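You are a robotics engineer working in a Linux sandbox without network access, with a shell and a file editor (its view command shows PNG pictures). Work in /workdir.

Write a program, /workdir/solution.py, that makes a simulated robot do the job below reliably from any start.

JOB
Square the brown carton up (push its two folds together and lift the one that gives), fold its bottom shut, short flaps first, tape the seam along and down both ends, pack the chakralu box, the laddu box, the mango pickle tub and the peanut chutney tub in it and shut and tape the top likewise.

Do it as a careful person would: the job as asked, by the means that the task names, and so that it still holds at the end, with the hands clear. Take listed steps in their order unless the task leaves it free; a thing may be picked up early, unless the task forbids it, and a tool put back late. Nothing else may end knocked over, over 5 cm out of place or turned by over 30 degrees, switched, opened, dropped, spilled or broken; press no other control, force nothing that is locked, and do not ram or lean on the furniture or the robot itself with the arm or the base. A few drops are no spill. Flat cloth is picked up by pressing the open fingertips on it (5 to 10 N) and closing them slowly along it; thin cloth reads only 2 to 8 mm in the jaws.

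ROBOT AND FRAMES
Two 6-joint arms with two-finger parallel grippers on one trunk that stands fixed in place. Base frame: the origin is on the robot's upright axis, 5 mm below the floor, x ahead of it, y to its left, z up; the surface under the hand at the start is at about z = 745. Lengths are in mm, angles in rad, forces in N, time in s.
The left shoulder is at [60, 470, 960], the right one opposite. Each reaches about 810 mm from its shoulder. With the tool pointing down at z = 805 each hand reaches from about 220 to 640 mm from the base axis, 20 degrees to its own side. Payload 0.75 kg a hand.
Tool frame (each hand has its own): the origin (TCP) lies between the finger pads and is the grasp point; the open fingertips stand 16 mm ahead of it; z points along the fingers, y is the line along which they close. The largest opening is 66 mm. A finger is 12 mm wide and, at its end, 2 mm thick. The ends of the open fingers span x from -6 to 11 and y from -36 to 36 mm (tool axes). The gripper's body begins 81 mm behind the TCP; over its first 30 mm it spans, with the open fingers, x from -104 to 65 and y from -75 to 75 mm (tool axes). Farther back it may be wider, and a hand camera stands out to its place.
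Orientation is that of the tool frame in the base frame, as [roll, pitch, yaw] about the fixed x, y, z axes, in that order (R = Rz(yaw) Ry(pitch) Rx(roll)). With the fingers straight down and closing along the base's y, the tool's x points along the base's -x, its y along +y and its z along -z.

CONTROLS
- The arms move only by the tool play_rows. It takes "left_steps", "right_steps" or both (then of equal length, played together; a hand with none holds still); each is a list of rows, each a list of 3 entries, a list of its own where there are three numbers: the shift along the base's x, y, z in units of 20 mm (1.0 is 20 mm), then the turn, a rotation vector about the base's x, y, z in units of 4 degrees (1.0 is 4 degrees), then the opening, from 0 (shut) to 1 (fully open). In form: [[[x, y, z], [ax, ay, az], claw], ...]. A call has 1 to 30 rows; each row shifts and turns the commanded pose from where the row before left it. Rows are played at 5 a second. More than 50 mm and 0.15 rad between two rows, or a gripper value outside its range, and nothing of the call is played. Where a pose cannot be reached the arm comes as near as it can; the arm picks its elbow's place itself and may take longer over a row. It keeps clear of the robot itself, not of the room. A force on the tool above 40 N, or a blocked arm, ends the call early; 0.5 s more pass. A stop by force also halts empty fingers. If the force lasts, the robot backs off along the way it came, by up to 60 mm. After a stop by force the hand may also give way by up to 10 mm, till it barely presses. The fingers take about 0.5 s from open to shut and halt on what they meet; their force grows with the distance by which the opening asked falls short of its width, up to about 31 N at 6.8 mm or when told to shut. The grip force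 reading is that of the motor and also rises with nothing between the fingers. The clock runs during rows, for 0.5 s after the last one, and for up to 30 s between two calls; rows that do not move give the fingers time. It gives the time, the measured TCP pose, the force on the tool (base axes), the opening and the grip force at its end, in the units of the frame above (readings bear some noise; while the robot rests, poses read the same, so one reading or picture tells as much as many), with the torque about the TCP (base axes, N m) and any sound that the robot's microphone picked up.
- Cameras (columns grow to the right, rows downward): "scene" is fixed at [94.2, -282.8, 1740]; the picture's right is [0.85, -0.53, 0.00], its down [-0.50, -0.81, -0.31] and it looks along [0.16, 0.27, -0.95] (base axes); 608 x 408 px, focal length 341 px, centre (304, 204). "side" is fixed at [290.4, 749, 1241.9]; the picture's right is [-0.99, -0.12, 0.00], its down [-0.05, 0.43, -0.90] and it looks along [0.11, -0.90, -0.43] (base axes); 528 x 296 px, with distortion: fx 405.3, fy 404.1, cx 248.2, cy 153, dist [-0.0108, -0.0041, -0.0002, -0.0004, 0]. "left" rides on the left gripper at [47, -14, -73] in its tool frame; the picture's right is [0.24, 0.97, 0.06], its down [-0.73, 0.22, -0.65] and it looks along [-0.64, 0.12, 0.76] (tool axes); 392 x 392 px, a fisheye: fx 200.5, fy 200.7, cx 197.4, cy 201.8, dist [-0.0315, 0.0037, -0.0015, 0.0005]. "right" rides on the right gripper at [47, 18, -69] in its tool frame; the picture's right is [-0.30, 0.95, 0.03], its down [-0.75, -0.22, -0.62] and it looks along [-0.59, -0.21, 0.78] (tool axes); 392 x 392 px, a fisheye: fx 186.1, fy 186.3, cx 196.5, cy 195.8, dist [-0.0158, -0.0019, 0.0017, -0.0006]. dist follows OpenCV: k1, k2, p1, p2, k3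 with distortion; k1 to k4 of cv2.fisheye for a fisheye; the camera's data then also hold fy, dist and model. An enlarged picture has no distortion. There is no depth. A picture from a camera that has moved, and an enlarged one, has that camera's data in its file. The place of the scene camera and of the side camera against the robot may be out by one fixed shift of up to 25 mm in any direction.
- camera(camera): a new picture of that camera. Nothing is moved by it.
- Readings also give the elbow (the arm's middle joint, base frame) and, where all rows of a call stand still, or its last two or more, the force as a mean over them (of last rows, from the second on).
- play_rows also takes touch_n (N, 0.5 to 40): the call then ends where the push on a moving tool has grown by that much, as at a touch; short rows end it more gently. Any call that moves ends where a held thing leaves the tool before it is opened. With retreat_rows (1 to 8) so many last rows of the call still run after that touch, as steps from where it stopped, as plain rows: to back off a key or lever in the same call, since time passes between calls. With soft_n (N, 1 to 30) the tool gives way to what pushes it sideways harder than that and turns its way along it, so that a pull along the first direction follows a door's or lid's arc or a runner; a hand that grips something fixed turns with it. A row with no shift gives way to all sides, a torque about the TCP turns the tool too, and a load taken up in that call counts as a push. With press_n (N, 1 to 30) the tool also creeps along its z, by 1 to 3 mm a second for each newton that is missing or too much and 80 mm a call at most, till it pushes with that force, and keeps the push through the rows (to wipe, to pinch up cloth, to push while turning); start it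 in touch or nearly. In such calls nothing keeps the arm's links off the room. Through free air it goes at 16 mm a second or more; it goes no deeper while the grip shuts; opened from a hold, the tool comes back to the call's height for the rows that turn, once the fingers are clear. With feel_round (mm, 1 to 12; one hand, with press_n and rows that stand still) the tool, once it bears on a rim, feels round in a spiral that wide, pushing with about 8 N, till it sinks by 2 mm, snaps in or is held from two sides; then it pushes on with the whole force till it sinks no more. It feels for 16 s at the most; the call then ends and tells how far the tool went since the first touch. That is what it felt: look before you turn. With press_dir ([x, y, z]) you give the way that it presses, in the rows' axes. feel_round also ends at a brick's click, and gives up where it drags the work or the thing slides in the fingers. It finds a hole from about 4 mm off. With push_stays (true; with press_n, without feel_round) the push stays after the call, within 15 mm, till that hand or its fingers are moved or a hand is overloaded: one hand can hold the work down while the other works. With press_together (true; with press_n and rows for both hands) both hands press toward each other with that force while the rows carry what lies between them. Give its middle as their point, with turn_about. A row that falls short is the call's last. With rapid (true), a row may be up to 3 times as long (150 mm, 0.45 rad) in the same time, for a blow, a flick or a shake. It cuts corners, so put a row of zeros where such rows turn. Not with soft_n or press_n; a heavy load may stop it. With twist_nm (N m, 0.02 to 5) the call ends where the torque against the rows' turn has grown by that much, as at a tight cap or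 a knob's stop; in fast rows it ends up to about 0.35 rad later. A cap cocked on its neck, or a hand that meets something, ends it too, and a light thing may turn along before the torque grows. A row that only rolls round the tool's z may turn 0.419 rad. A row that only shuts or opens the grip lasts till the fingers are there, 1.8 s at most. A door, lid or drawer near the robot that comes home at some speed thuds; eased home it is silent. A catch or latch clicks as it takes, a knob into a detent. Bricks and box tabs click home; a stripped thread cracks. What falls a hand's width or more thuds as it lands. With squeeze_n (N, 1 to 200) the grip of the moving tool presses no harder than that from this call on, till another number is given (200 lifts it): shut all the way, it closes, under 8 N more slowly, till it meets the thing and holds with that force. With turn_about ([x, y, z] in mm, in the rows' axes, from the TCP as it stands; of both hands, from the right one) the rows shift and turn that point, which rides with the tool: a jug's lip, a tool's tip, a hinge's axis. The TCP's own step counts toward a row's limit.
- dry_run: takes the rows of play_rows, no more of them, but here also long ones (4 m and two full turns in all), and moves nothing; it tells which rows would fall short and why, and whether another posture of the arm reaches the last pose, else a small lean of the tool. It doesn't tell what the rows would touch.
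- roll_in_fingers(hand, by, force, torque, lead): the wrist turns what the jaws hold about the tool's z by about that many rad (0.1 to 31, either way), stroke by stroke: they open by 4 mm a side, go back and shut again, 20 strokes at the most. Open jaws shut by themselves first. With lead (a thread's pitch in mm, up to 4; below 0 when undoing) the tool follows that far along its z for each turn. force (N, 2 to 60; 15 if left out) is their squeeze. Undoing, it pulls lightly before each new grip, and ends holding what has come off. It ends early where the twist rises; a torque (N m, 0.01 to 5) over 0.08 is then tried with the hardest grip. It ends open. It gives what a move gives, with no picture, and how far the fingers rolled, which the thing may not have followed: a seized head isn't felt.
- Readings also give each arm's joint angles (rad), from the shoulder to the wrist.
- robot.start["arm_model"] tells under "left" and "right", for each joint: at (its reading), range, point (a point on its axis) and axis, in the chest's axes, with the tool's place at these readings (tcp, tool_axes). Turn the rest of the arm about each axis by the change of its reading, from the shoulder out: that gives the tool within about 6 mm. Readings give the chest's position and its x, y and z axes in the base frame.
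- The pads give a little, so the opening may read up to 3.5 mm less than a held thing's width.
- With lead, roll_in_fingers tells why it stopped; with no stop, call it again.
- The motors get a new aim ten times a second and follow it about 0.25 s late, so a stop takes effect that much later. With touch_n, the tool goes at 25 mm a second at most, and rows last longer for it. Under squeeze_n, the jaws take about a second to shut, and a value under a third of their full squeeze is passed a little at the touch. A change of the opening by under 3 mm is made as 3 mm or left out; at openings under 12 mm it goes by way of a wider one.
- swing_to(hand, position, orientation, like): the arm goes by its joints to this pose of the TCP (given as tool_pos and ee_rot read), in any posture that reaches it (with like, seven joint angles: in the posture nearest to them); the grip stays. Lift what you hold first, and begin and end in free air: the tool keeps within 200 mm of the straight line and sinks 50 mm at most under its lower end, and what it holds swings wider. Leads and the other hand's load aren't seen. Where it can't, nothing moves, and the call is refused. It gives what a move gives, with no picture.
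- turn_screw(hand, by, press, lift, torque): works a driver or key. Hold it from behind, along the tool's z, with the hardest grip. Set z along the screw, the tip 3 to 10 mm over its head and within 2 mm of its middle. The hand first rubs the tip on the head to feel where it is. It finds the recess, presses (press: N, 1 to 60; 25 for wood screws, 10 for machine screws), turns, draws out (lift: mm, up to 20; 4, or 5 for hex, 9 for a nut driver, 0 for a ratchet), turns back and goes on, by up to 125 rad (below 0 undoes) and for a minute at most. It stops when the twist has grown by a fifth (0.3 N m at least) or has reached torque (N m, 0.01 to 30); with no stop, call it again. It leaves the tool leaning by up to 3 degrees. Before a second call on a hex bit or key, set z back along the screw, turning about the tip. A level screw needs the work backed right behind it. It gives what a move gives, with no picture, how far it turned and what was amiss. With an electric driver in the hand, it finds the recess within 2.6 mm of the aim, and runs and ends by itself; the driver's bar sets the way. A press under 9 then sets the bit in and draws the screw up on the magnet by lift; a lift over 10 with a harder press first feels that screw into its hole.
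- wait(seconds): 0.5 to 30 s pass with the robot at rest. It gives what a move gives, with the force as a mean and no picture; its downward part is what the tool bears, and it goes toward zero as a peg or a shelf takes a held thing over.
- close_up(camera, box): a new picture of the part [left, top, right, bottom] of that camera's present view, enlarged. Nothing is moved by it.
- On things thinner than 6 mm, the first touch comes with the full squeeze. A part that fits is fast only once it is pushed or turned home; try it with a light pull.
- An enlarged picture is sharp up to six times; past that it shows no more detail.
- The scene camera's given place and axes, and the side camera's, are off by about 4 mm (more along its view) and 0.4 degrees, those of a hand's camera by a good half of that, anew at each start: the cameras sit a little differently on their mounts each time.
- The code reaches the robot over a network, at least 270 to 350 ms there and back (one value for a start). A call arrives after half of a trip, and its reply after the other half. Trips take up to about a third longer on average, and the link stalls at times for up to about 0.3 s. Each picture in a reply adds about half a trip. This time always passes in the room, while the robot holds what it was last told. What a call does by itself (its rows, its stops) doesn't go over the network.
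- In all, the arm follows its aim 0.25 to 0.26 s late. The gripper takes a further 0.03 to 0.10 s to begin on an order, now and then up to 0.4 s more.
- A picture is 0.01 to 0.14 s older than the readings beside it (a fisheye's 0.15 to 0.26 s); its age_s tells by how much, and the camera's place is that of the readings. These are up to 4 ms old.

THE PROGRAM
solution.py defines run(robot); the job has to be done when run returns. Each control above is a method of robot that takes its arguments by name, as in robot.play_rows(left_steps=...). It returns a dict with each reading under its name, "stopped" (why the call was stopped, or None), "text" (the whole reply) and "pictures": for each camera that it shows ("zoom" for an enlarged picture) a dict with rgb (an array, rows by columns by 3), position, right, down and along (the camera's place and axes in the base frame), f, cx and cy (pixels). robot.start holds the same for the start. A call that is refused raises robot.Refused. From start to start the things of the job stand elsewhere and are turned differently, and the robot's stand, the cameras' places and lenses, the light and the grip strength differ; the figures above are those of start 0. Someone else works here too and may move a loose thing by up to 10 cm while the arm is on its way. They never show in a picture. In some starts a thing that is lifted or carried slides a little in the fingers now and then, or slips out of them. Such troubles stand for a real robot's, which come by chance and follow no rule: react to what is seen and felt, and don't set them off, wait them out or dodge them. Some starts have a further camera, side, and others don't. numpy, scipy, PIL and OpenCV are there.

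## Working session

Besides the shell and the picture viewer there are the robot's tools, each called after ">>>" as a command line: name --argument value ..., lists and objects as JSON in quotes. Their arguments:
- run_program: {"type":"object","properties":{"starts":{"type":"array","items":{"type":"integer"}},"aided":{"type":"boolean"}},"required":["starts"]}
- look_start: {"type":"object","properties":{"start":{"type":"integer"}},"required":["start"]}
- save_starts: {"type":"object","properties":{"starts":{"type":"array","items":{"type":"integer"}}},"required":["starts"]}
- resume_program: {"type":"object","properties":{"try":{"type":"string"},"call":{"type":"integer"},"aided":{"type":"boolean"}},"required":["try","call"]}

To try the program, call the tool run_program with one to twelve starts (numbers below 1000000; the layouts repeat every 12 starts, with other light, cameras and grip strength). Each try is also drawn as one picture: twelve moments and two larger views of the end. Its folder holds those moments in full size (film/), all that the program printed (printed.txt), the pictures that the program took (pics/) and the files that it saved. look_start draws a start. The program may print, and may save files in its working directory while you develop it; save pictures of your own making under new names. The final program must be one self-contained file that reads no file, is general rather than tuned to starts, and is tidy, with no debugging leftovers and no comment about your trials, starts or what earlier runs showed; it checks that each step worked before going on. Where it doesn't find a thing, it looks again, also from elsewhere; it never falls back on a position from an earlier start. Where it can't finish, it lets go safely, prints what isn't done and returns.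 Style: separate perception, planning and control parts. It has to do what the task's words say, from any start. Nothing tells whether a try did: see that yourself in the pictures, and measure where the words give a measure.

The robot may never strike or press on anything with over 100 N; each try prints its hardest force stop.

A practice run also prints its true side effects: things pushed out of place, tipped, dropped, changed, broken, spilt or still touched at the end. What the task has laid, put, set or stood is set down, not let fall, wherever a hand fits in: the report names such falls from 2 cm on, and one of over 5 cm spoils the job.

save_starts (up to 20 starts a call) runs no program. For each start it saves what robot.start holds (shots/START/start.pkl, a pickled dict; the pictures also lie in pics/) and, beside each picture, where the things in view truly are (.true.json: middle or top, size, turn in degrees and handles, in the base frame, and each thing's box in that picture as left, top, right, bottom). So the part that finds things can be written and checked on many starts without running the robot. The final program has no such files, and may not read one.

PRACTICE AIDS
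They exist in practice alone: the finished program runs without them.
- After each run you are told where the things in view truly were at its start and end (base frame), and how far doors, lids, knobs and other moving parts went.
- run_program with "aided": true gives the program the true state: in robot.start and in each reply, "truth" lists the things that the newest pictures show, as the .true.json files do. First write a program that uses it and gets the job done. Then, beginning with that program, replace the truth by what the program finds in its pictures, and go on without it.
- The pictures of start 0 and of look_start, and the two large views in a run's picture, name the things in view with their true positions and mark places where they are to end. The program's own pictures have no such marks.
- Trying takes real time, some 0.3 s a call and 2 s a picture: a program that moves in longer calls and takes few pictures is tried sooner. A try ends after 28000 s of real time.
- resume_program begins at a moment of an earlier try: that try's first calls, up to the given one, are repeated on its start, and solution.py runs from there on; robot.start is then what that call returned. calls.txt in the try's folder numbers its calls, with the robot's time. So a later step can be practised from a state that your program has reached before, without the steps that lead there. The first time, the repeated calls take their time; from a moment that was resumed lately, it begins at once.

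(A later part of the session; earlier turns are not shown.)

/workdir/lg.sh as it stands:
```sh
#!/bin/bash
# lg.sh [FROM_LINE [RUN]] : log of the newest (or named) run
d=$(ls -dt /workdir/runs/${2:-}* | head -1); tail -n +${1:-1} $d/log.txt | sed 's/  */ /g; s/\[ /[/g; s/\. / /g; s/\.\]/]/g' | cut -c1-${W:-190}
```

```bash
cd /workdir && for s in 39 42; do echo "=== $s"; W=170 ./lg.sh 0 091_start$s | sed -n '/== square/,$p' | head -48; done
```

```text
=== 39
#133 == square the carton up t 248.6 wall 273 cpu 22
#135 at ['over', 'reach', 'lift'] r 0.35
#137 see laddu [303.1 -395 754.5] 9.9 | err [-1.8 0.7 0.3] -0.1 tilt 0 [78, 78] r20
#138 over r [-0.5 -0.3 -0.2] F6 w66
#140 see laddu [303.5 -394.8 754.5] 9.9 | err [-1.4 0.9 0.3] -0.1 tilt 0 [74, 78] r20
#141 reach r [-1.1 -0.6 -0.6] F5 w66
#144 lift r [1.9 -1 -0.2] F9 w47
#145 carry r [-0.1 -1.4 -0.3] F4 w47
#148 leave r [1.2 -1.4 -0.2] F7 w66
#150 see laddu [384.4 -439.7 754.5] 9.5 | err [-0.6 1 0.3] -0.6 tilt 0 [75, 78] r40
#154 at ['lower', 'hover', 'level'] l 0.15 r 0.35
#155 lower l [1.4 0.8 0.1] F15 w0 r [0.1 0.1 -0.4] F8 w0 | c [379 -159 744] -111 90 tip 0 sk 2 [0, 0, 0, 0]
#163 play_rows stopped in row 1 (right hand): the force on the tool passed its limit at 46 N (the readings are from after the stop); the commanded pose is now the measure
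#163 !! Trying to square the carton up: stopped in row 1 (right hand): the force on the tool passed its limit at 46 N (the readings are from after the stop); the commande
#175 at ['lower', 'hover', 'level'] l 0.15 r 0.35
#176 lower l [0.6 -0.3 -0.8] F14 w0 r [0.4 0.2 0 ] F8 w0 | c [379 -159 744] -111 90 tip 0 sk 2 [0, 0, 0, 0]
#184 play_rows stopped in row 1 (right hand): the force on the tool passed its limit at 47 N (the readings are from after the stop); the commanded pose is now the measure
#184 !! Trying to square the carton up: stopped in row 1 (right hand): the force on the tool passed its limit at 47 N (the readings are from after the stop); the commande
#196 at ['lower', 'hover', 'level'] l 0.15 r {'mango': 7} 0.35
#197 lower l [1.2 0.1 -1.2] F15 w0 r [-0.1 -0.4 0.3] F8 w0 | c [379 -159 744] -111 90 tip 0 sk 2 [0, 0, 0, 0]
#206 play_rows stopped in row 1 (right hand): the force on the tool passed its limit at 52 N (the readings are from after the stop); the commanded pose is now the measure
#206 !! Trying to square the carton up: stopped in row 1 (right hand): the force on the tool passed its limit at 52 N (the readings are from after the stop); the commande
#218 at ['lower', 'hover', 'level'] l 0.15 r 0.35
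#219 lower l [0 0.5 -0.7] F15 w0 r [0.1 0.1 -0.2] F8 w0 | c [379 -159 744] -111 90 tip 0 sk 2 [0, 0, 0, 0]
#226 play_rows stopped in row 1 (right hand): the force on the tool passed its limit at 45 N (the readings are from after the stop); the commanded pose is now the measure
#226 !! Trying to square the carton up: stopped in row 1 (right hand): the force on the tool passed its limit at 45 N (the readings are from after the stop); the commande
#238 at ['lower', 'hover', 'level'] l 0.15 r 0.35
#239 lower l [0 -0.6 -0.2] F14 w0 r [0.3 0.2 -0.3] F8 w0 | c [379 -159 744] -111 90 tip 0 sk 2 [0, 0, 0, 0]
#247 play_rows stopped in row 1 (right hand): the force on the tool passed its limit at 46 N (the readings are from after the stop); the commanded pose is now the measure
#247 !! Trying to square the carton up: stopped in row 1 (right hand): the force on the tool passed its limit at 46 N (the readings are from after the stop); the commande
#259 at ['lower', 'hover', 'level'] l 0.15 r {'mango': 7} 0.35
#260 lower l [0.4 0.5 -0.2] F15 w0 r [-0.7 0.6 -1.1] F7 w0 | c [379 -159 744] -111 90 tip 0 sk 2 [0, 0, 0, 0]
#268 play_rows stopped in row 1 (right hand): the force on the tool passed its limit at 46 N (the readings are from after the stop); the commanded pose is now the measure
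#268 !! Trying to square the carton up: stopped in row 1 (right hand): the force on the tool passed its limit at 46 N (the readings are from after the stop); the commande
#280 at ['lower', 'hover', 'level'] l 0.15 r 0.35
#281 lower l [0.1 -0.8 -0.3] F15 w0 r [-0.7 -0.1 -0.1] F8 w0 | c [379 -159 744] -111 90 tip 0 sk 2 [0, 0, 0, 0]
#289 play_rows stopped in row 1 (right hand): the force on the tool passed its limit at 42 N (the readings are from after the stop); the commanded pose is now the measure
#289 !! Trying to square the carton up: stopped in row 1 (right hand): the force on the tool passed its limit at 42 N (the readings are from after the stop); the commande
#301 at ['lower', 'hover', 'level'] l 0.15 r 0.35
#302 lower l [0.2 -0.9 -1.7] F15 w0 r [0 -0.2 -0.7] F8 w0 | c [379 -159 744] -111 90 tip 0 sk 2 [0, 0, 0, 0]
#310 play_rows stopped in row 1 (right hand): the force on the tool passed its limit at 51 N (the readings are from after the stop); the commanded pose is now the measure
#310 !! Trying to square the carton up: stopped in row 1 (right hand): the force on the tool passed its limit at 51 N (the readings are from after the stop); the commande
#310 == let go t 637.0 wall 523 cpu 27
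#317 !! Not done: square the carton up; fold the bottom's short flaps; fold the bottom's far flap; fold the bottom's near flap; tape the bottom; turn the carton over; pac
#317 == end t 655.8 wall 535
=== 42
#126 == square the carton up t 238.6 wall 258 cpu 22
#129 at ['over', 'reach', 'lift'] l 0.27
#131 see chakralu [493.4 273.9 766.3] 6.3 | err [1.4 -3.1 1.3] 0.3 tilt 0 [86, 86] r20
#132 over l [-0.8 0.2 1 ] F5 w66
#134 see chakralu [493.4 273.8 766.3] 6.3 | err [1.4 -3.2 1.3] 0.3 tilt 0 [74, 74] r20
#135 reach l [0.3 -0.5 -0.2] F5 w66
#138 lift l [0.4 -0.9 0.6] F8 w56
#139 carry l [0.6 -0.2 -0.5] F5 w56
#142 leave l [-0.5 1.2 -0.1] F6 w66
#145 see chakralu [494.9 333.3 766.4] 6.6 | err [0.9 -3.7 1.4] -0.4 tilt 0 [92, 92] r40
#147 at ['over', 'reach', 'lift'] r {'peanut': 6} 0.35
#149 see mango [347.9 -255.9 764.7] -57.5 | err [-1.1 -1.9 0.7] -0.0 tilt 0 [64, 64] r20
#150 over r [0.2 -0.7 -1.6] F5 w66
#154 see mango [348.3 -256.1 764.7] -57.5 | err [-0.7 -2.1 0.7] -0.0 tilt 0 [62, 62] r20
#155 reach r [-0.2 -1.9 -1.4] F4 w66
#158 lift r [0.5 1.6 0 ] F9 w50
#159 carry r [0.4 -0.3 1.9] F5 w50
#162 leave r [1.3 -0.2 1.3] F8 w66
#164 see mango [351.1 -465 764.6] -57.3 | err [-1.9 -3 0.6] -0.0 tilt 0 [62, 62] r40
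#168 at ['lower', 'hover', 'level'] l 0.34 r 0.21
#169 lower l [2.3 -1.9 -2.5] F14 w0 r [1.4 -1.6 -1.9] F8 w0 | c [423 -1 750] -113 90 tip 0 sk 2 [0, 0, 0, 0]
#176 feel l [4.3 -1.8 -5.1] F10 r [3.2 2.7 -5.9] F18
#177 hover l [-0 -0.4 -2 ] F17 w0 r [-0 0 0.6] F2 w0 | c [423 -1 751] -113 90 tip 0 sk 2 [0, 0, 0, 0]
#178 level l [1 1.1 -1.8] F2 w0 r [-1.2 1.2 1.5] F9 w0 | c [423 -1 751] -113 90 tip 0 sk 2 [0, 0, 0, 0]
#193 feel l [0.5 -1.7 -0 ] F13 r [5.7 13.4 -2.1] F22
#194 squeeze l [-6 -2.8 -0.3] F25 w0 r [-6.4 2.1 2.8] F20 w0 | c [430 12 756] -113 90 tip 1 sk 2 [0, 0, 0, 0]
#195 lift l [-15.1 -0.7 -1.1] F20 w0 r [0.9 3.8 0.1] F21 w0 | c [435 20 792] -113 90 tip 13 sk 2 [0, 0, 0, 0]
#197 !! Trying to square the carton up: the folds did not part.
#202 play_rows heard: thud
#205 moved_things ['carton']
#206 see carton NOT FOUND [91, 202] r40
#207 see carton [458.9 79 752.4] -108.1 roll 90 skew 2 [202, 202] r150
#209 at ['over', 'reach', 'lift'] l 0.35
#211 see chakralu [493.5 333.6 766.4] 6.5 | err [-0.5 -3.4 1.4] -0.5 tilt 0 [74, 74] r20
#212 over l [-1.2 -0.4 0.5] F5 w66
#214 see chakralu [493.4 333.6 766.4] 6.6 | err [-0.6 -3.4 1.4] -0.4 tilt 0 [106, 106] r20
#215 reach l [0.3 -1.2 -1.6] F4 w66
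#218 lift l [-0 -1.1 0.1] F8 w56
#219 carry l [1 2.2 -0.5] F4 w56
#222 leave l [2.2 1.5 1.2] F7 w66
#224 see chakralu [450.8 413.1 766.3] 6.5 | err [1.8 -3.9 1.3] -0.5 tilt 0 [92, 92] r40
#228 at ['lower', 'hover', 'level'] l 0.35 r 0.15
#229 lower l [0.1 0.6 -0.2] F5 w0 r [1 -2.1 -2.1] F9 w0 | c [458 82 751] -108 90 tip 0 sk 2 [0, 0, 0, 0]
#237 feel l [1 -0.2 -7.4] F20 r [4.2 3.9 -5.4] F16
#238 hover l [0.5 -2 -1.9] F8 w0 r [-0.7 -2.5 -1.1] F4 w0 | c [458 82 751] -108 90 tip 0 sk 2 [0, 0, 0, 0]
#239 level l [0.7 -0.5 -1.8] F4 w0 r [-0.5 -0.1 -0.2] F9 w0 | c [458 82 751] -108 90 tip 0 sk 2 [0, 0, 0, 0]
#256 feel l [-1.9 -20.1 8.5] F11 r [8.5 19.3 -1.5] F15
#257 squeeze l [33.1 -5.9 8.1] F9 w0 r [-25.1 1.9 24.2] F6 w0 | c [466 102 751] -108 90 tip 0 sk 2 [0, 0, 0, 0]
```

```bash
cd /workdir && cat tq.py tc.py; python3 tq.py 091_start39 154 165 r | cut -c1-200; python3 tq.py 091_start42 168 197 r | cut -c1-200;  python3 tq.py 091_start42 168 197 l | cut -c1-200
```

```text
# tq.py RUN A B [hand]: per call: joints, tool, force, rows
from nl import *
run=glob.glob(f'/workdir/runs/{sys.argv[1]}')[0]; a,b=map(int,sys.argv[2:4]); h={'l':'left','r':'right'}[(sys.argv[4:] or 'r')[0]]
for n,name,kw,r in calls(run):
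    if a<=n<=b and h+'_tool_pos' in r:
        rows=kw.get(h+'_steps'); d=np.sum([x[0] for x in rows],0)*20 if rows else ''
        print(n,name[:5],len(rows or []),d,'->',np.round(r[h+'_tool_pos']),'q',np.degrees(np.delete(r[h+'_joint angles'],2)).round(),'F',np.round(r[h+'_ft_force']),'w%.0f'%r[h+'_gripper_width'],(r.get('stopped') or '')[:18],r.get('heard') or '')
        if '-v' in sys.argv and rows: print(np.array([x[0] for x in rows]).T*20)
# tc.py A B [RUN] : per call joints + true carton
from nl import *
a,b=int(sys.argv[1]),int(sys.argv[2]); run=glob.glob(f'runs/{sys.argv[3]}*')[0] if len(sys.argv)>3 else lastrun(); last={}
for n,name,kw,r in calls(run):
    if a<=n<=b and 'left_tool_pos' in r:
        T={t['name'].replace('brown carton ',''):t for t in r.get('truth') or []}; c=true_carton(T); out=[]
        for h in('left','right'):
            q=np.degrees(np.delete(r[h+'_joint angles'],2)).round().astype(int)
            if h not in last or np.abs(q-last[h]).max()>0: out+=[h[0],len(kw.get(h+'_steps',[])),q.tolist(),np.round(r[h+'_tool_pos']).astype(int).tolist(),'F%.0f'%np.linalg.norm(r[h+'_ft_force']),'w%.0f'%r[h+'_gripper_width']]
            last[h]=q
        print(n,name[:5],*out,*(['| c',c.origin.round().astype(int).tolist(),round(c.yaw),c.roll,'sk',round(c.skew)] if c else []),r.get('heard') or '')
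155 play_ 11 [  2.9   2.8 -59.4] -> [ 285. -347.  756.] q [  9.  18. 153. 102.  26. -69.] F [-5. -0.  6.] w0  
156 play_ 1 [-0.   0.  -1.5] -> [ 285. -348.  755.] q [  9.  18. 153. 103.  26. -70.] F [-5.  0.  6.] w0  
157 play_ 1 [-0.   0.  -1.5] -> [ 285. -348.  753.] q [  9.  19. 153. 104.  26. -71.] F [-5. -1.  6.] w0  
158 play_ 1 [-0.   0.  -1.5] -> [ 285. -348.  752.] q [  9.  19. 153. 105.  26. -72.] F [-5. -1.  5.] w0  
159 play_ 1 [-0.   0.  -1.5] -> [ 286. -348.  750.] q [  9.  20. 153. 105.  26. -73.] F [-5. -2.  6.] w0  
160 play_ 1 [-0.   0.  -1.5] -> [ 286. -348.  749.] q [  9.  20. 153. 106.  26. -74.] F [-7. -3. 13.] w0  
161 play_ 1 [-0.   0.  -1.5] -> [ 286. -348.  749.] q [  9.  20. 153. 106.  26. -74.] F [-12.  -9.  26.] w0  
162 play_ 1 [-0.   0.  -1.5] -> [ 286. -348.  749.] q [  9.  20. 153. 106.  26. -75.] F [-15. -12.  32.] w0  
163 play_ 1 [-0.   0.  -1.5] -> [ 287. -346.  751.] q [  9.  20. 153. 107.  27. -75.] F [2. 1. 1.] w0 stopped in row 1 ( 
164 play_ 0  -> [ 287. -346.  751.] q [  9.  20. 153. 107.  27. -76.] F [-2.  1.  3.] w0  
165 swing 0  -> [ 287. -346.  751.] q [  9.  20. 153. 107.  27. -76.] F [-1.  1.  3.] w0  
169 play_ 11 [ -4.2  -4.1 -65.5] -> [ 332. -197.  764.] q [ 39.  23. 133. 102.  13. -34.] F [-5. -4.  5.] w0  
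170 play_ 1 [ 0.3  0.6 -1.1] -> [ 333. -197.  764.] q [ 39.  23. 133. 103.  13. -34.] F [-5. -3.  5.] w0  
171 play_ 1 [ 0.5  0.4 -1.2] -> [ 333. -196.  762.] q [ 39.  24. 133. 103.  13. -35.] F [-5. -4.  6.] w0  
172 play_ 1 [ 0.5  0.4 -1.2] -> [ 334. -196.  761.] q [ 39.  24. 132. 105.  13. -37.] F [-4. -4.  5.] w0  
173 play_ 1 [ 0.5  0.4 -1.2] -> [ 334. -196.  760.] q [ 39.  24. 132. 106.  13. -38.] F [-4. -4.  6.] w0  
174 play_ 1 [-0.  -0.  -1.5] -> [ 334. -195.  759.] q [ 39.  25. 132. 107.  13. -39.] F [-6. -8. 10.] w0  
175 play_ 1 [-0.  -0.  -1.5] -> [ 334. -195.  758.] q [ 39.  25. 132. 108.  13. -40.] F [-7. -6.  9.] w0  
176 play_ 1 [-0.  -0.  -1.5] -> [ 335. -195.  758.] q [ 39.  25. 132. 109.  13. -41.] F [-9. -9. 13.] w0  
177 play_ 6 [-4.6 -5.9  7.8] -> [ 334. -198.  767.] q [ 39.  23. 133. 102.  12. -34.] F [0. 1. 2.] w0  
178 play_ 2 [ 8.5 10.8  2.7] -> [ 339. -189.  768.] q [ 39.  23. 131.  97.  12. -28.] F [-6. -6.  4.] w0  
179 play_ 5 [-1.9 -1.  -1.7] -> [ 336. -191.  766.] q [ 39.  23. 132. 102.  12. -33.] F [-4. -4.  5.] w0  
180 play_ 5 [1.8 1.2 0.9] -> [ 337. -189.  766.] q [ 39.  24. 131. 100.  12. -31.] F [-6. -6.  4.] w0  
181 play_ 1 [0.6 1.4 0. ] -> [ 338. -188.  766.] q [ 39.  24. 131.  99.  12. -30.] F [-4. -6.  3.] w0  
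182 play_ 1 [0.6 1.4 0. ] -> [ 338. -187.  766.] q [ 40.  24. 131.  99.  12. -29.] F [-5. -5.  4.] w0  
183 play_ 1 [0.6 1.4 0. ] -> [ 339. -185.  765.] q [ 40.  24. 130.  98.  12. -29.] F [-4. -6.  4.] w0  
184 play_ 1 [0.6 1.4 0. ] -> [ 340. -184.  766.] q [ 40.  24. 130.  98.  12. -28.] F [-5. -5.  5.] w0  
185 play_ 1 [0.6 1.4 0. ] -> [ 339. -183.  766.] q [ 40.  24. 130.  97.  12. -28.] F [-5. -5.  5.] w0  
186 play_ 1 [0.6 1.4 0. ] -> [ 340. -181.  765.] q [ 40.  24. 129.  97.  12. -27.] F [-5. -6.  5.] w0  
187 play_ 1 [0.6 1.4 0. ] -> [ 341. -179.  765.] q [ 40.  25. 129.  96.  12. -25.] F [-6. -5.  5.] w0  
188 play_ 1 [0.6 1.4 0.1] -> [ 342. -179.  765.] q [ 40.  25. 129.  95.  12. -25.] F [-4. -6.  5.] w0  
189 play_ 1 [0.6 1.4 0.1] -> [ 343. -177.  765.] q [ 41.  25. 128.  94.  12. -23.] F [-5. -6.  5.] w0  
190 play_ 1 [0.6 1.4 0.1] -> [ 343. -176.  765.] q [ 41.  25. 128.  93.  12. -23.] F [-6. -6.  4.] w0  
191 play_ 1 [0.6 1.4 0.1] -> [ 343. -176.  765.] q [ 41.  25. 128.  92.  11. -22.] F [ -6. -10.   5.] w0  
192 play_ 1 [0.6 1.4 0.1] -> [ 343. -176.  765.] q [ 41.  25. 128.  91.  11. -21.] F [ -7. -12.   7.] w0  
193 play_ 1 [0.6 1.4 0.1] -> [ 343. -175.  764.] q [ 41.  25. 128.  90.  11. -19.] F [-10. -16.  10.] w0  
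194 play_ 14 [11.9 22.9 42.6] -> [ 348. -170.  774.] q [ 40.  24. 127.  91.  12. -20.] F [ -5. -19.  -2.] w0  
195 play_ 12 [ 0.3  7.  65.2] -> [ 355. -155.  849.] q [ 41.  14. 123.  41.  19.  33.] F [ -8. -20.  -3.] w0  
196 play_ 17 [ -8.  -21.8 -90.7] -> [ 352. -170.  777.] q [ 40.  24. 127.  92.  12. -22.] F [ -5. -16.   4.] w0  
197 play_ 16 [ -8.2 -18.4  60.3] -> [ 339. -184.  830.] q [ 39.  12. 130.  55.  15.  15.] F [ 1.  2. -6.] w0  
169 play_ 11 [ -2.1   1.2 -64.3] -> [492. 197. 764.] q [ 21.  48.  78.  35.  60. -25.] F [-13.   5.   4.] w0  
170 play_ 1 [ 0.4 -0.1 -1.2] -> [493. 197. 763.] q [ 21.  49.  78.  35.  60. -25.] F [-11.   5.   4.] w0  
171 play_ 1 [ 0.4 -0.2 -1.2] -> [495. 196. 761.] q [ 21.  49.  77.  35.  60. -25.] F [-11.   5.   4.] w0  
172 play_ 1 [ 0.5 -0.2 -1.2] -> [494. 196. 761.] q [ 21.  49.  77.  35.  60. -25.] F [-10.   4.   4.] w0  
173 play_ 1 [ 0.5 -0.2 -1.1] -> [495. 196. 759.] q [ 21.  49.  77.  35.  60. -25.] F [-11.   5.   5.] w0  
174 play_ 1 [ 0.5 -0.2 -1.1] -> [496. 196. 759.] q [ 21.  49.  77.  35.  60. -25.] F [-12.   5.   7.] w0  
175 play_ 1 [ 0.3 -0.1 -1.3] -> [496. 196. 759.] q [ 21.  49.  77.  35.  60. -25.] F [-5.  4.  9.] w0  
176 play_ 1 [ 0.   0.  -1.5] -> [497. 196. 758.] q [ 21.  49.  77.  35.  60. -25.] F [-3.  3.  9.] w0  
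177 play_ 6 [-3.3 -1.5  3.7] -> [494. 197. 759.] q [ 21.  49.  78.  35.  60. -25.] F [-14.   6.   6.] w0  
178 play_ 2 [-3.4 -7.3  2.1] -> [492. 188. 759.] q [ 22.  49.  78.  36.  59. -24.] F [1. 0. 2.] w0  
179 play_ 5 [-0.6  1.4  1.8] -> [491. 189. 759.] q [ 22.  49.  78.  36.  58. -24.] F [ 8. -2.  2.] w0  
180 play_ 5 [-0.3 -0.2  2.2] -> [490. 192. 759.] q [ 22.  49.  78.  36.  59. -24.] F [ 4.  2. -0.] w0  
181 play_ 1 [-0.6 -1.4  0.3] -> [490. 192. 759.] q [ 22.  49.  78.  36.  59. -24.] F [9. 0. 0.] w0  
182 play_ 1 [-0.6 -1.4  0.2] -> [490. 192. 759.] q [ 22.  49.  78.  36.  59. -24.] F [4. 5. 3.] w0  
183 play_ 1 [-0.6 -1.4  0.2] -> [490. 192. 759.] q [ 22.  49.  78.  35.  59. -24.] F [11.  2.  2.] w0  
184 play_ 1 [-0.6 -1.4  0.1] -> [490. 191. 759.] q [ 22.  49.  78.  35.  59. -24.] F [10.  2.  2.] w0  
185 play_ 0  -> [490. 191. 759.] q [ 22.  49.  78.  35.  59. -24.] F [12.  2.  3.] w0  
186 play_ 0  -> [490. 191. 759.] q [ 22.  49.  78.  35.  59. -24.] F [11.  3.  2.] w0  
187 play_ 0  -> [490. 191. 759.] q [ 22.  49.  78.  35.  59. -24.] F [11.  2.  2.] w0  
188 play_ 0  -> [490. 191. 759.] q [ 22.  49.  78.  35.  59. -24.] F [11.  2.  2.] w0  
189 play_ 0  -> [490. 191. 759.] q [ 22.  49.  78.  35.  59. -24.] F [12.  2.  2.] w0  
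190 play_ 0  -> [490. 191. 759.] q [ 22.  49.  78.  35.  59. -24.] F [12.  2.  2.] w0  
191 play_ 0  -> [490. 191. 759.] q [ 22.  49.  78.  35.  59. -24.] F [12.  2.  1.] w0  
192 play_ 0  -> [490. 191. 759.] q [ 22.  49.  78.  35.  59. -24.] F [11.  2.  1.] w0  
193 play_ 0  -> [491. 191. 759.] q [ 22.  49.  78.  35.  59. -24.] F [12.  3.  1.] w0  
194 play_ 14 [-19.9 -24.8   0.7] -> [491. 197. 760.] q [ 21.  49.  78.  36.  59. -25.] F [ 0. 25.  2.] w0  
195 play_ 12 [11.5 12.3 -3. ] -> [494. 199. 759.] q [ 21.  49.  78.  35.  59. -25.] F [10. 17.  5.] w0  
196 play_ 17 [ 0.6 -5.2 19. ] -> [491. 199. 759.] q [ 21.  48.  79.  36.  59. -26.] F [17. 15. -8.] w0  
197 play_ 16 [23.2 41.2 71.7] -> [496. 206. 832.] q [ 20.  41.  78.  32.  67. -21.] F [-1.  0. -7.] w0  
```

```bash
cd /workdir && for s in 36 37 38 40 41 43 44 45 46 47; do echo "=== $s"; W=150 ./lg.sh 0 091_start$s | sed -n '/== square/,/== fold/p' | grep -E "feel|squeeze|lift l.*r \[|Trying|raise|straddle|bend|hold" | sed 's/\[0, 0, 0, 0\]//' | head -14; done
```

```text
=== 36
#165 feel l [2.6 -1.9 -4.9] F22 r [4.7 0.9 -5.4] F29
#177 feel l [1.5 -7.3 -0.3] F20 r [1.2 7.4 -1 ] F16
#178 squeeze l [0.8 2.7 2.9] F28 w0 r [0.2 2.5 2.7] F28 w0 | c [361 -88 756] -93 90 tip -1 sk 5 
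#179 lift l [1 1.7 2.8] F16 w0 r [-1.6 2.7 5.2] F9 w0 | c [361 -80 795] -92 90 tip -1 sk 38 
#180 raise l [-1.7 1.5 -1 ] F9 w0 r [3.7 1.8 1.2] F10 w0 | c [360 -81 824] -92 90 tip -0 sk 84 
#181 straddle r [8.4 3.6 -0.8] F16 w39 | c [362 -98 837] -93 90 tip 3 sk 119 
#182 hold r [8.4 3.5 -2.3] F10 w39 | c [362 -98 825] -93 90 tip -3 sk 125 
#185 bend r [-0.1 3.4 7.7] F13 w40 | c [367 -2 801] -93 90 tip 0 sk 135 
=== 37
#156 feel l [1.6 -1 -7.1] F23 r [0.7 1 -7.2] F32
#170 feel l [0 -3.6 -1.1] F16 r [5.8 8.6 -3.2] F17
#171 squeeze l [-2.9 1 0.5] F26 w0 r [-3.2 5.5 2.1] F27 w0 | c [399 -1 748] -103 89 tip 1 sk 2 [0, -1, 0, 0]
#172 lift l [-14.6 4 -1 ] F32 w0 r [1.2 6 1.5] F17 w0 | c [403 10 785] -104 90 tip 13 sk 2 [0, -1, 0, 0]
#174 !! Trying to square the carton up: the folds did not part.
#194 feel l [1.4 0.7 -7.6] F24 r [0 0.2 -8.1] F34
#207 feel l [0.2 -8 -0.3] F17 r [3.3 7 -2.3] F14
#208 squeeze l [-2.1 3.4 2.9] F26 w0 r [-2.7 3.8 1.3] F28 w0 | c [399 -4 746] -103 90 tip -0 sk 4 [0, -1, 0, 0]
#209 lift l [-1.5 1.7 1.1] F17 w0 r [-4.8 4.6 7.5] F9 w0 | c [401 3 786] -103 90 tip -0 sk 38 [0, -1, 0, 0]
#210 raise l [-3 2.9 -0.7] F9 w0 r [1.3 2.1 1.4] F12 w0 | c [399 2 815] -103 90 tip -0 sk 84 [0, -1, 0, 0]
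#211 straddle r [4.7 4.1 -2.6] F18 w39 | c [399 -13 827] -103 90 tip 2 sk 118 [0, -1, 0, 0]
#212 hold r [4.8 3.7 -2.6] F9 w39 | c [399 -13 816] -103 90 tip -3 sk 124 [0, -1, 0, 0]
#215 bend r [-2.4 1.3 8 ] F15 w40 | c [419 79 792] -104 90 tip 0 sk 135 [0, -1, 0, 0]
=== 38
#177 feel l [1.4 -0.7 -7.5] F22 r [1.9 1 -6.6] F20
#191 feel l [5.3 -8.8 0.9] F22 r [1.6 6.1 -1 ] F15
#192 squeeze l [2.6 3.1 2.6] F26 w0 r [2.3 4.5 6.9] F23 w0 | c [451 -18 753] -82 90 tip -0 sk 6 
#193 lift l [3.4 2.3 1.8] F18 w0 r [-2.4 3.2 9.9] F8 w0 | c [449 -9 793] -82 90 tip -0 sk 40 
#194 raise l [-1.3 1 -1.2] F13 w0 r [3.9 1.3 1.2] F15 w0 | c [447 -10 819] -82 90 tip 0 sk 84 
#195 straddle r [12.1 5.1 0.5] F19 w39 | c [453 -22 831] -82 90 tip 3 sk 112 
#196 hold r [12.2 5.7 -0 ] F8 w39 | c [453 -22 820] -82 90 tip -3 sk 118 
#199 bend r [-0.2 2.7 7.5] F18 w40 | c [435 69 798] -81 90 tip 0 sk 135 
=== 40
#155 feel l [1.7 -2.8 -6.7] F18 r [0.5 0.9 -7.9] F20
#170 feel l [6.4 -10.4 -0.4] F25 r [-0.2 5.4 -0.6] F8
#171 squeeze l [5.4 5.4 5.8] F27 w0 r [4.6 1.8 4.7] F25 w0 | c [417 -25 753] -73 90 tip -1 sk 8 [0, -1, 0, 0]
#172 lift l [4.3 4.4 5.1] F16 w0 r [-0.4 2.8 8.1] F8 w0 | c [414 -16 791] -73 90 tip -1 sk 40 [0, -1, 0, 0]
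#173 raise l [-1.9 -0.2 -1.2] F11 w0 r [4.4 1.3 0.9] F15 w0 | c [411 -15 817] -72 90 tip -0 sk 84 [0, -1, 0, 0]
#174 straddle r [13 2.9 -1.2] F18 w39 | c [418 -28 827] -73 90 tip 3 sk 113 [0, -1, 0, 0]
#175 hold r [11.6 3.3 -0.3] F9 w39 | c [419 -30 818] -73 90 tip -3 sk 121 [0, -1, 0, 0]
#178 bend r [-0.1 1.7 7.5] F15 w40 | c [391 61 795] -74 90 tip -0 sk 135 [0, -1, 0, 0]
=== 41
#165 feel l [0.1 -0.7 -8.1] F28 r [2.1 0.8 -7.9] F15
#177 feel l [2.3 -6.5 -2.5] F17 r [2.7 7.3 0 ] F12
#178 squeeze l [2 3.4 4.4] F26 w0 r [0.9 4.1 2.3] F22 w0 | c [482 7 752] -80 89 tip 2 sk 2 [0, -1, 0, 0]
#179 lift l [-5 4.4 1.1] F28 w0 r [8.9 7.5 6.7] F15 w0 | c [483 15 791] -80 90 tip 15 sk 2 [0, -1, 0, 0]
#181 !! Trying to square the carton up: the folds did not part.
#203 feel l [0.4 -0.4 -7.6] F23 r [2.2 1.7 -6 ] F6
#219 feel l [3.9 -12.9 -2 ] F17 r [2.3 3.4 -0.6] F14
#220 squeeze l [3 1.8 3.6] F26 w0 r [2.2 3.6 6.6] F22 w0 | c [481 3 752] -81 90 tip -1 sk 7 [0, -1, 0, 0]
#221 lift l [2.8 1.1 1.2] F17 w0 r [-3 1.8 9.3] F7 w0 | c [479 12 790] -81 90 tip 0 sk 40 [0, -1, 0, 0]
#222 raise l [-2.9 0.3 -0.9] F17 w0 r [6.2 2.1 1.2] F15 w0 | c [478 10 817] -81 90 tip 0 sk 82 [0, -1, 0, 0]
#223 straddle r [14.4 6 -0.8] F18 w39 | c [483 0 826] -81 90 tip 3 sk 110 [0, -1, 0, 0]
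#224 hold r [14 4.6 0.6] F8 w39 | c [483 -0 816] -81 90 tip -3 sk 116 [0, -1, 0, 0]
#227 bend r [1.3 3.5 8.2] F18 w40 | c [466 88 794] -81 90 tip 0 sk 135 [0, -1, 0, 0]
=== 43
#161 feel l [1.3 -0.5 -7.3] F23 r [1.1 0.9 -6 ] F23
#173 feel l [1.4 -6.8 -1.7] F20 r [1 6.6 -1 ] F17
#174 squeeze l [2.4 3.5 2.4] F28 w0 r [1.2 3.5 0.5] F30 w0 | c [351 4 750] -84 90 tip -1 sk 6 
#175 lift l [1.4 2.4 1.5] F18 w0 r [-3.1 3.5 6.5] F12 w0 | c [349 14 790] -84 90 tip -1 sk 39 
#176 raise l [-3.6 1.2 -1 ] F16 w0 r [2.2 0.2 0.5] F14 w0 | c [347 14 818] -84 90 tip -1 sk 84 
#177 straddle r [7.5 3.3 -4.3] F18 w39 | c [352 -6 830] -84 90 tip 3 sk 121 
#178 hold r [6.6 3.6 -3.5] F10 w38 | c [352 -7 820] -84 90 tip -3 sk 128 
#181 bend r [-1.5 1.9 6.5] F17 w40 | c [339 92 795] -84 90 tip -0 sk 135 
=== 44
#163 feel l [1.3 -1 -7.2] F24 r [1.5 0.9 -6.6] F28
#176 feel l [3.1 -8.3 -0.6] F23 r [2.5 6.5 -1.3] F17
#177 squeeze l [0.6 4.9 2.9] F28 w0 r [0.6 5.4 3.2] F27 w0 | c [407 -36 743] -87 90 tip -1 sk 6 
#178 lift l [1.3 5.2 0.8] F19 w0 r [-2.6 3 7.3] F11 w0 | c [405 -28 781] -88 90 tip -0 sk 38 
#179 raise l [-0.7 2 -1 ] F14 w0 r [0.9 0.8 1.3] F13 w0 | c [403 -29 809] -88 90 tip -0 sk 85 
#180 straddle r [9.7 5 -4.5] F19 w39 | c [406 -51 823] -87 90 tip 2 sk 122 
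#181 hold r [9.8 5.5 -4.7] F9 w39 | c [406 -51 812] -87 90 tip -4 sk 128 
#184 bend r [-1 3.5 7.1] F16 w40 | c [399 51 787] -87 90 tip 0 sk 135 
=== 45
#161 feel l [0.8 -0.7 -8.1] F30 r [1 0.2 -7.3] F34
#174 feel l [1 -6.7 -2.3] F13 r [-0.1 7.9 -2.4] F16
#175 squeeze l [1.4 3.7 1.9] F29 w0 r [0.1 4.2 2.8] F28 w0 | c [342 -17 747] -88 90 tip -1 sk 6 
#176 lift l [1.6 3.8 2.6] F16 w0 r [-2.6 4.4 7.6] F8 w0 | c [342 -9 786] -88 90 tip -0 sk 38 
#177 raise l [-1.6 -0.1 -0.6] F10 w0 r [4 3 0.7] F11 w0 | c [340 -11 813] -87 90 tip 0 sk 84 
#178 straddle r [11.3 6.6 -0.1] F21 w0 | c [343 -6 814] -87 90 tip 0 sk 88 
#179 hold r [5.3 8.6 21.4] F4 w0 | c [347 -4 813] -88 90 tip 0 sk 91 
#179 !! Trying to square the carton up: stopped in row 3 (right hand): the force on the tool passed its limit at 48 N (the readings are from after the
#288 !! Trying to square the carton up: the carton is nowhere to be seen.
#395 !! Trying to square the carton up: the carton is nowhere to be seen.
#502 !! Trying to square the carton up: the carton is nowhere to be seen.
#609 !! Trying to square the carton up: the carton is nowhere to be seen.
#716 !! Trying to square the carton up: the carton is nowhere to be seen.
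#823 !! Trying to square the carton up: the carton is nowhere to be seen.
=== 46
#171 feel l [0.6 -0.7 -7 ] F24 r [1.5 0.2 -7.9] F21
#185 feel l [1.3 -9.8 0.2] F21 r [2.6 5.9 0.2] F12
#186 squeeze l [3.6 4.8 5.9] F26 w0 r [2.7 3 5.6] F25 w0 | c [447 -83 751] -82 90 tip -1 sk 7 
#187 lift l [1.7 2.5 3.1] F18 w0 r [-1.7 2 8.2] F8 w0 | c [444 -73 788] -82 90 tip -0 sk 39 
#188 raise l [-1 1.6 -1.1] F12 w0 r [3.2 1.7 1.6] F11 w0 | c [443 -74 816] -82 90 tip -0 sk 85 
#189 straddle r [11.2 4.1 -1.5] F14 w39 | c [448 -92 828] -82 90 tip 3 sk 118 
#190 hold r [10.7 3.8 -2.2] F9 w39 | c [448 -93 818] -82 89 tip -3 sk 125 
#193 bend r [-0.1 2.8 7.5] F15 w40 | c [433 5 794] -82 90 tip -0 sk 135 
=== 47
#158 feel l [2.6 -2.1 -5.6] F11 r [3 1.1 -7.2] F21
#170 feel l [3.8 -6.5 -1 ] F20 r [2.2 6.2 1.4] F14
#171 squeeze l [2.8 3.7 3.7] F28 w0 r [2.7 2.5 4.1] F26 w0 | c [463 -25 754] -80 90 tip -1 sk 6 
#172 lift l [2.7 2.8 1.7] F19 w0 r [-3.4 2.3 10.2] F9 w0 | c [461 -16 794] -80 90 tip -0 sk 40 
#173 raise l [-1.8 0.6 -1.3] F16 w0 r [3.7 0.3 1.3] F13 w0 | c [459 -17 820] -80 90 tip -0 sk 84 
#174 straddle r [11.7 4.5 0.8] F18 w39 | c [465 -34 833] -79 90 tip 3 sk 116 
#175 hold r [11.3 3.7 -0 ] F10 w39 | c [465 -34 822] -79 90 tip -3 sk 123 
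#178 bend r [-2.9 0.1 8.2] F16 w40 | c [443 64 798] -80 90 tip 0 sk 135 
```

```bash
cd /workdir && python3 tq.py 091_start45 176 183 r | cut -c1-200; python3 tq.py 091_start45 176 183 l | cut -c1-200; W=230 ./lg.sh 0 091_start45 | grep -A22 "^#178" | head -30; python3 tq.py 091_start43 176 179 r -v | cut -c1-200;  python3 tq.py 091_start42 237 257 l | cut -c1-200
```

```text
176 play_ 12 [-2.4  4.3 66.6] -> [ 332. -186.  843.] q [ 33.  15. 123.  47.  38.  -6.] F [ 0. -8. -3.] w0  
177 play_ 15 [-1.6 42.1 43.5] -> [ 332. -140.  897.] q [ 40.  12. 112.  33.  45.  16.] F [-7. -9. -0.] w0  
178 play_ 13 [-0.6 17.5  2. ] -> [ 335. -130.  898.] q [ 41.  13. 109.  31.  45.  19.] F [ -6. -20.   5.] w0  
179 play_ 3 [ -2.7  -1.5 -25.6] -> [ 337. -123.  898.] q [ 41.  13. 110.  34.  43.  17.] F [2. 1. 3.] w0 stopped in row 3 ( 
180 play_ 0  -> [ 337. -123.  898.] q [ 41.  13. 110.  34.  43.  17.] F [2. 1. 4.] w0  
181 swing 0  -> [ 337. -124.  898.] q [ 41.  13. 110.  34.  43.  17.] F [ 1. -2.  5.] w0  
182 play_ 1 [0.5 0.2 0.9] -> [ 338. -126.  898.] q [ 41.  13. 110.  34.  43.  17.] F [-1. -5.  4.] w0  
183 swing 0  -> [ 338. -126.  898.] q [ 41.  13. 110.  34.  43.  17.] F [ 2. -5. 11.] w0  
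176 play_ 12 [ -5.1  10.1 -24.2] -> [332. 167. 755.] q [ 36.  30. 124.  78.  26. -29.] F [-6. 14.  5.] w0  
177 play_ 15 [ -0.  -44.3  -6.2] -> [330. 117. 752.] q [ 40.  34. 119.  91.  28. -37.] F [-6.  7.  5.] w0  
178 play_ 0  -> [334. 120. 751.] q [ 40.  34. 119.  91.  28. -37.] F [-5. 15.  7.] w0  
179 play_ 0  -> [337. 123. 751.] q [ 39.  34. 119.  92.  28. -37.] F [1. 3. 6.] w0 stopped in row 3 ( 
180 play_ 4 [-0.9  0.8 42.5] -> [335. 124. 784.] q [ 39.  28. 120.  82.  28. -27.] F [ 7. -6. -7.] w0  
181 swing 0  -> [333. 123. 784.] q [ 39.  28. 120.  82.  28. -25.] F [ 1.  8. -3.] w0  
182 play_ 0  -> [331. 122. 784.] q [ 40.  28. 120.  82.  28. -25.] F [-0.  7. -3.] w0  
183 swing 0  -> [331. 122. 784.] q [ 40.  28. 120.  81.  28. -25.] F [-0.  8. -4.] w0  
#178 straddle r [11.3 6.6 -0.1] F21 w0 | c [343 -6 814] -87 90 tip 0 sk 88 [0, 0, 0, 0]
#179 play_rows stopped in row 3 (right hand): the force on the tool passed its limit at 48 N (the readings are from after the stop); the commanded pose is now the measured one
#179 hold r [5.3 8.6 21.4] F4 w0 | c [347 -4 813] -88 90 tip 0 sk 91 [0, 0, 0, 0]
#179 !! Trying to square the carton up: stopped in row 3 (right hand): the force on the tool passed its limit at 48 N (the readings are from after the stop); the commanded pose is now the measured one.
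#186 moved_things ['carton']
#187 see carton NOT FOUND [42, 185] r40
#188 see carton NOT FOUND [87, 203] r150
#194 see carton NOT FOUND [71, 123] r260
#210 see carton NOT FOUND [47, 99] r260
#219 see carton NOT FOUND [6, 43] r260
#235 see carton NOT FOUND [56, 112] r260
#244 see carton NOT FOUND [0, 77] r260
#257 see carton NOT FOUND [8, 39] r260
#273 see carton NOT FOUND [9, 126] r260
#288 see carton NOT FOUND [13, 124] r260
#288 !! Trying to square the carton up: the carton is nowhere to be seen.
#293 moved_things ['carton']
#294 see carton NOT FOUND [42, 184] r40
#295 see carton NOT FOUND [90, 203] r150
#301 see carton NOT FOUND [71, 123] r260
#317 see carton NOT FOUND [48, 100] r260
#326 see carton NOT FOUND [14, 99] r260
#342 see carton NOT FOUND [56, 113] r260
176 play_ 15 [-8.3 45.2 44.4] -> [ 352. -115.  910.] q [ 39.  15. 107.  39.  46.  12.] F [ -9. -10.   2.] w0  
[[-0.3 -0.3 -0.3 -0.3 -0.3 -0.3 -0.4 -0.4 -0.8 -0.8 -0.7 -1.4 -1.1 -0.5 -0.7]
 [ 0.3  0.3  0.7  0.7  1.1  1.1  1.7  1.7  4.1  4.7  5.1  5.   5.4  6.5  6.5]
 [ 4.9  4.9  4.5  4.5  4.2  4.2  3.9  3.9  6.8  5.9  4.8 -5.7 -4.3  1.   1. ]]
177 play_ 13 [-2.5 17.7  2.2] -> [ 353. -102.  908.] q [ 41.  17. 104.  37.  46.  16.] F [ -8. -16.   0.] w39  
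[[ 0.7  0.8  0.7  0.7  0.  -1.1 -1.2 -0.6 -0.6 -0.6 -0.6 -0.6  0. ]
 [-7.6 -4.  -4.1 -4.2  0.   7.9  4.9  5.   5.   5.   5.   5.   0. ]
 [-3.  -0.1 -1.2 -2.3  0.  -4.6  2.2  2.2  2.2  2.2  2.2  2.2  0. ]]
178 play_ 3 [ -1.4  -2.1 -26.3] -> [ 354. -102.  886.] q [ 41.  19. 105.  39.  43.  12.] F [ 4. -7.  6.] w38  
[[ -1.7   0.1   0.1]
 [ -1.9  -0.1  -0.1]
 [-11.5  -7.4  -7.4]]
179 play_ 0  -> [349. -96. 887.] q [ 42.  19. 105.  40.  43.  12.] F [ 1. -1.  4.] w40  
237 play_ 1 [ 0.   0.  -1.5] -> [514. 287. 758.] q [ 10.  47.  83.  35.  60. -31.] F [-16.   6.  11.] w0  
238 play_ 6 [-5.  -1.6  4.3] -> [510. 285. 759.] q [ 11.  46.  84.  35.  59. -31.] F [-7.  2.  4.] w0  
239 play_ 2 [ 1.4 -8.4 12. ] -> [508. 277. 759.] q [ 12.  46.  84.  36.  59. -30.] F [ 3.  0. -2.] w0  
240 play_ 5 [0.7 0.5 1.9] -> [510. 279. 760.] q [ 12.  46.  83.  35.  59. -30.] F [12. -2. -4.] w0  
241 play_ 5 [-0.6 -1.4  0.9] -> [508. 278. 759.] q [ 12.  46.  84.  35.  59. -30.] F [13. -2. -6.] w0  
242 play_ 1 [ 0.3 -1.6  2.2] -> [508. 277. 760.] q [ 12.  46.  84.  35.  59. -30.] F [11. -2. -7.] w0  
243 play_ 1 [ 0.3 -1.6  2.1] -> [508. 274. 762.] q [ 12.  45.  84.  36.  58. -30.] F [14. -3. -7.] w0  
244 play_ 1 [ 0.3 -1.6  2.1] -> [508. 274. 763.] q [ 12.  45.  84.  36.  58. -30.] F [ 8. -2. -7.] w0  
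245 play_ 1 [ 0.2 -1.6  2. ] -> [508. 272. 765.] q [ 12.  45.  85.  36.  58. -30.] F [15. -2. -6.] w0  
246 play_ 1 [-0.5 -1.5  0.1] -> [508. 270. 765.] q [ 12.  45.  85.  36.  58. -30.] F [12. -2. -6.] w0  
247 play_ 1 [-0.5 -1.4  0. ] -> [508. 270. 765.] q [ 12.  45.  85.  36.  58. -30.] F [10.  0. -6.] w0  
248 play_ 1 [-0.5 -1.4  0. ] -> [509. 269. 766.] q [ 12.  45.  85.  36.  58. -29.] F [13.  0. -5.] w0  
249 play_ 1 [-0.5 -1.4  0. ] -> [508. 266. 767.] q [ 13.  45.  85.  36.  58. -29.] F [12. -1. -5.] w0  
250 play_ 1 [-0.5 -1.4  0. ] -> [508. 265. 767.] q [ 13.  45.  85.  36.  57. -29.] F [14. -1. -4.] w0  
251 play_ 1 [-0.5 -1.4  0. ] -> [508. 264. 767.] q [ 13.  45.  85.  36.  57. -29.] F [12.  0. -5.] w0  
252 play_ 1 [-0.5 -1.4  0. ] -> [508. 263. 767.] q [ 13.  45.  85.  36.  57. -29.] F [10. -0. -4.] w0  
253 play_ 1 [-0.5 -1.4  0. ] -> [507. 261. 767.] q [ 14.  45.  85.  36.  57. -29.] F [13. -2. -5.] w0  
254 play_ 1 [-0.5 -1.4  0. ] -> [507. 260. 767.] q [ 14.  45.  85.  36.  57. -29.] F [14. -1. -4.] w0  
255 play_ 1 [-0.5 -1.4  0. ] -> [506. 259. 767.] q [ 14.  45.  85.  36.  57. -28.] F [14. -2. -4.] w0  
256 play_ 1 [-0.5 -1.4  0. ] -> [506. 258. 768.] q [ 14.  45.  85.  36.  57. -28.] F [11.  0. -2.] w0  
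257 play_ 15 [-24.  -27.1 -17.8] -> [487. 229. 768.] q [ 17.  45.  85.  40.  58. -29.] F [-5.  3.  7.] w0  
```

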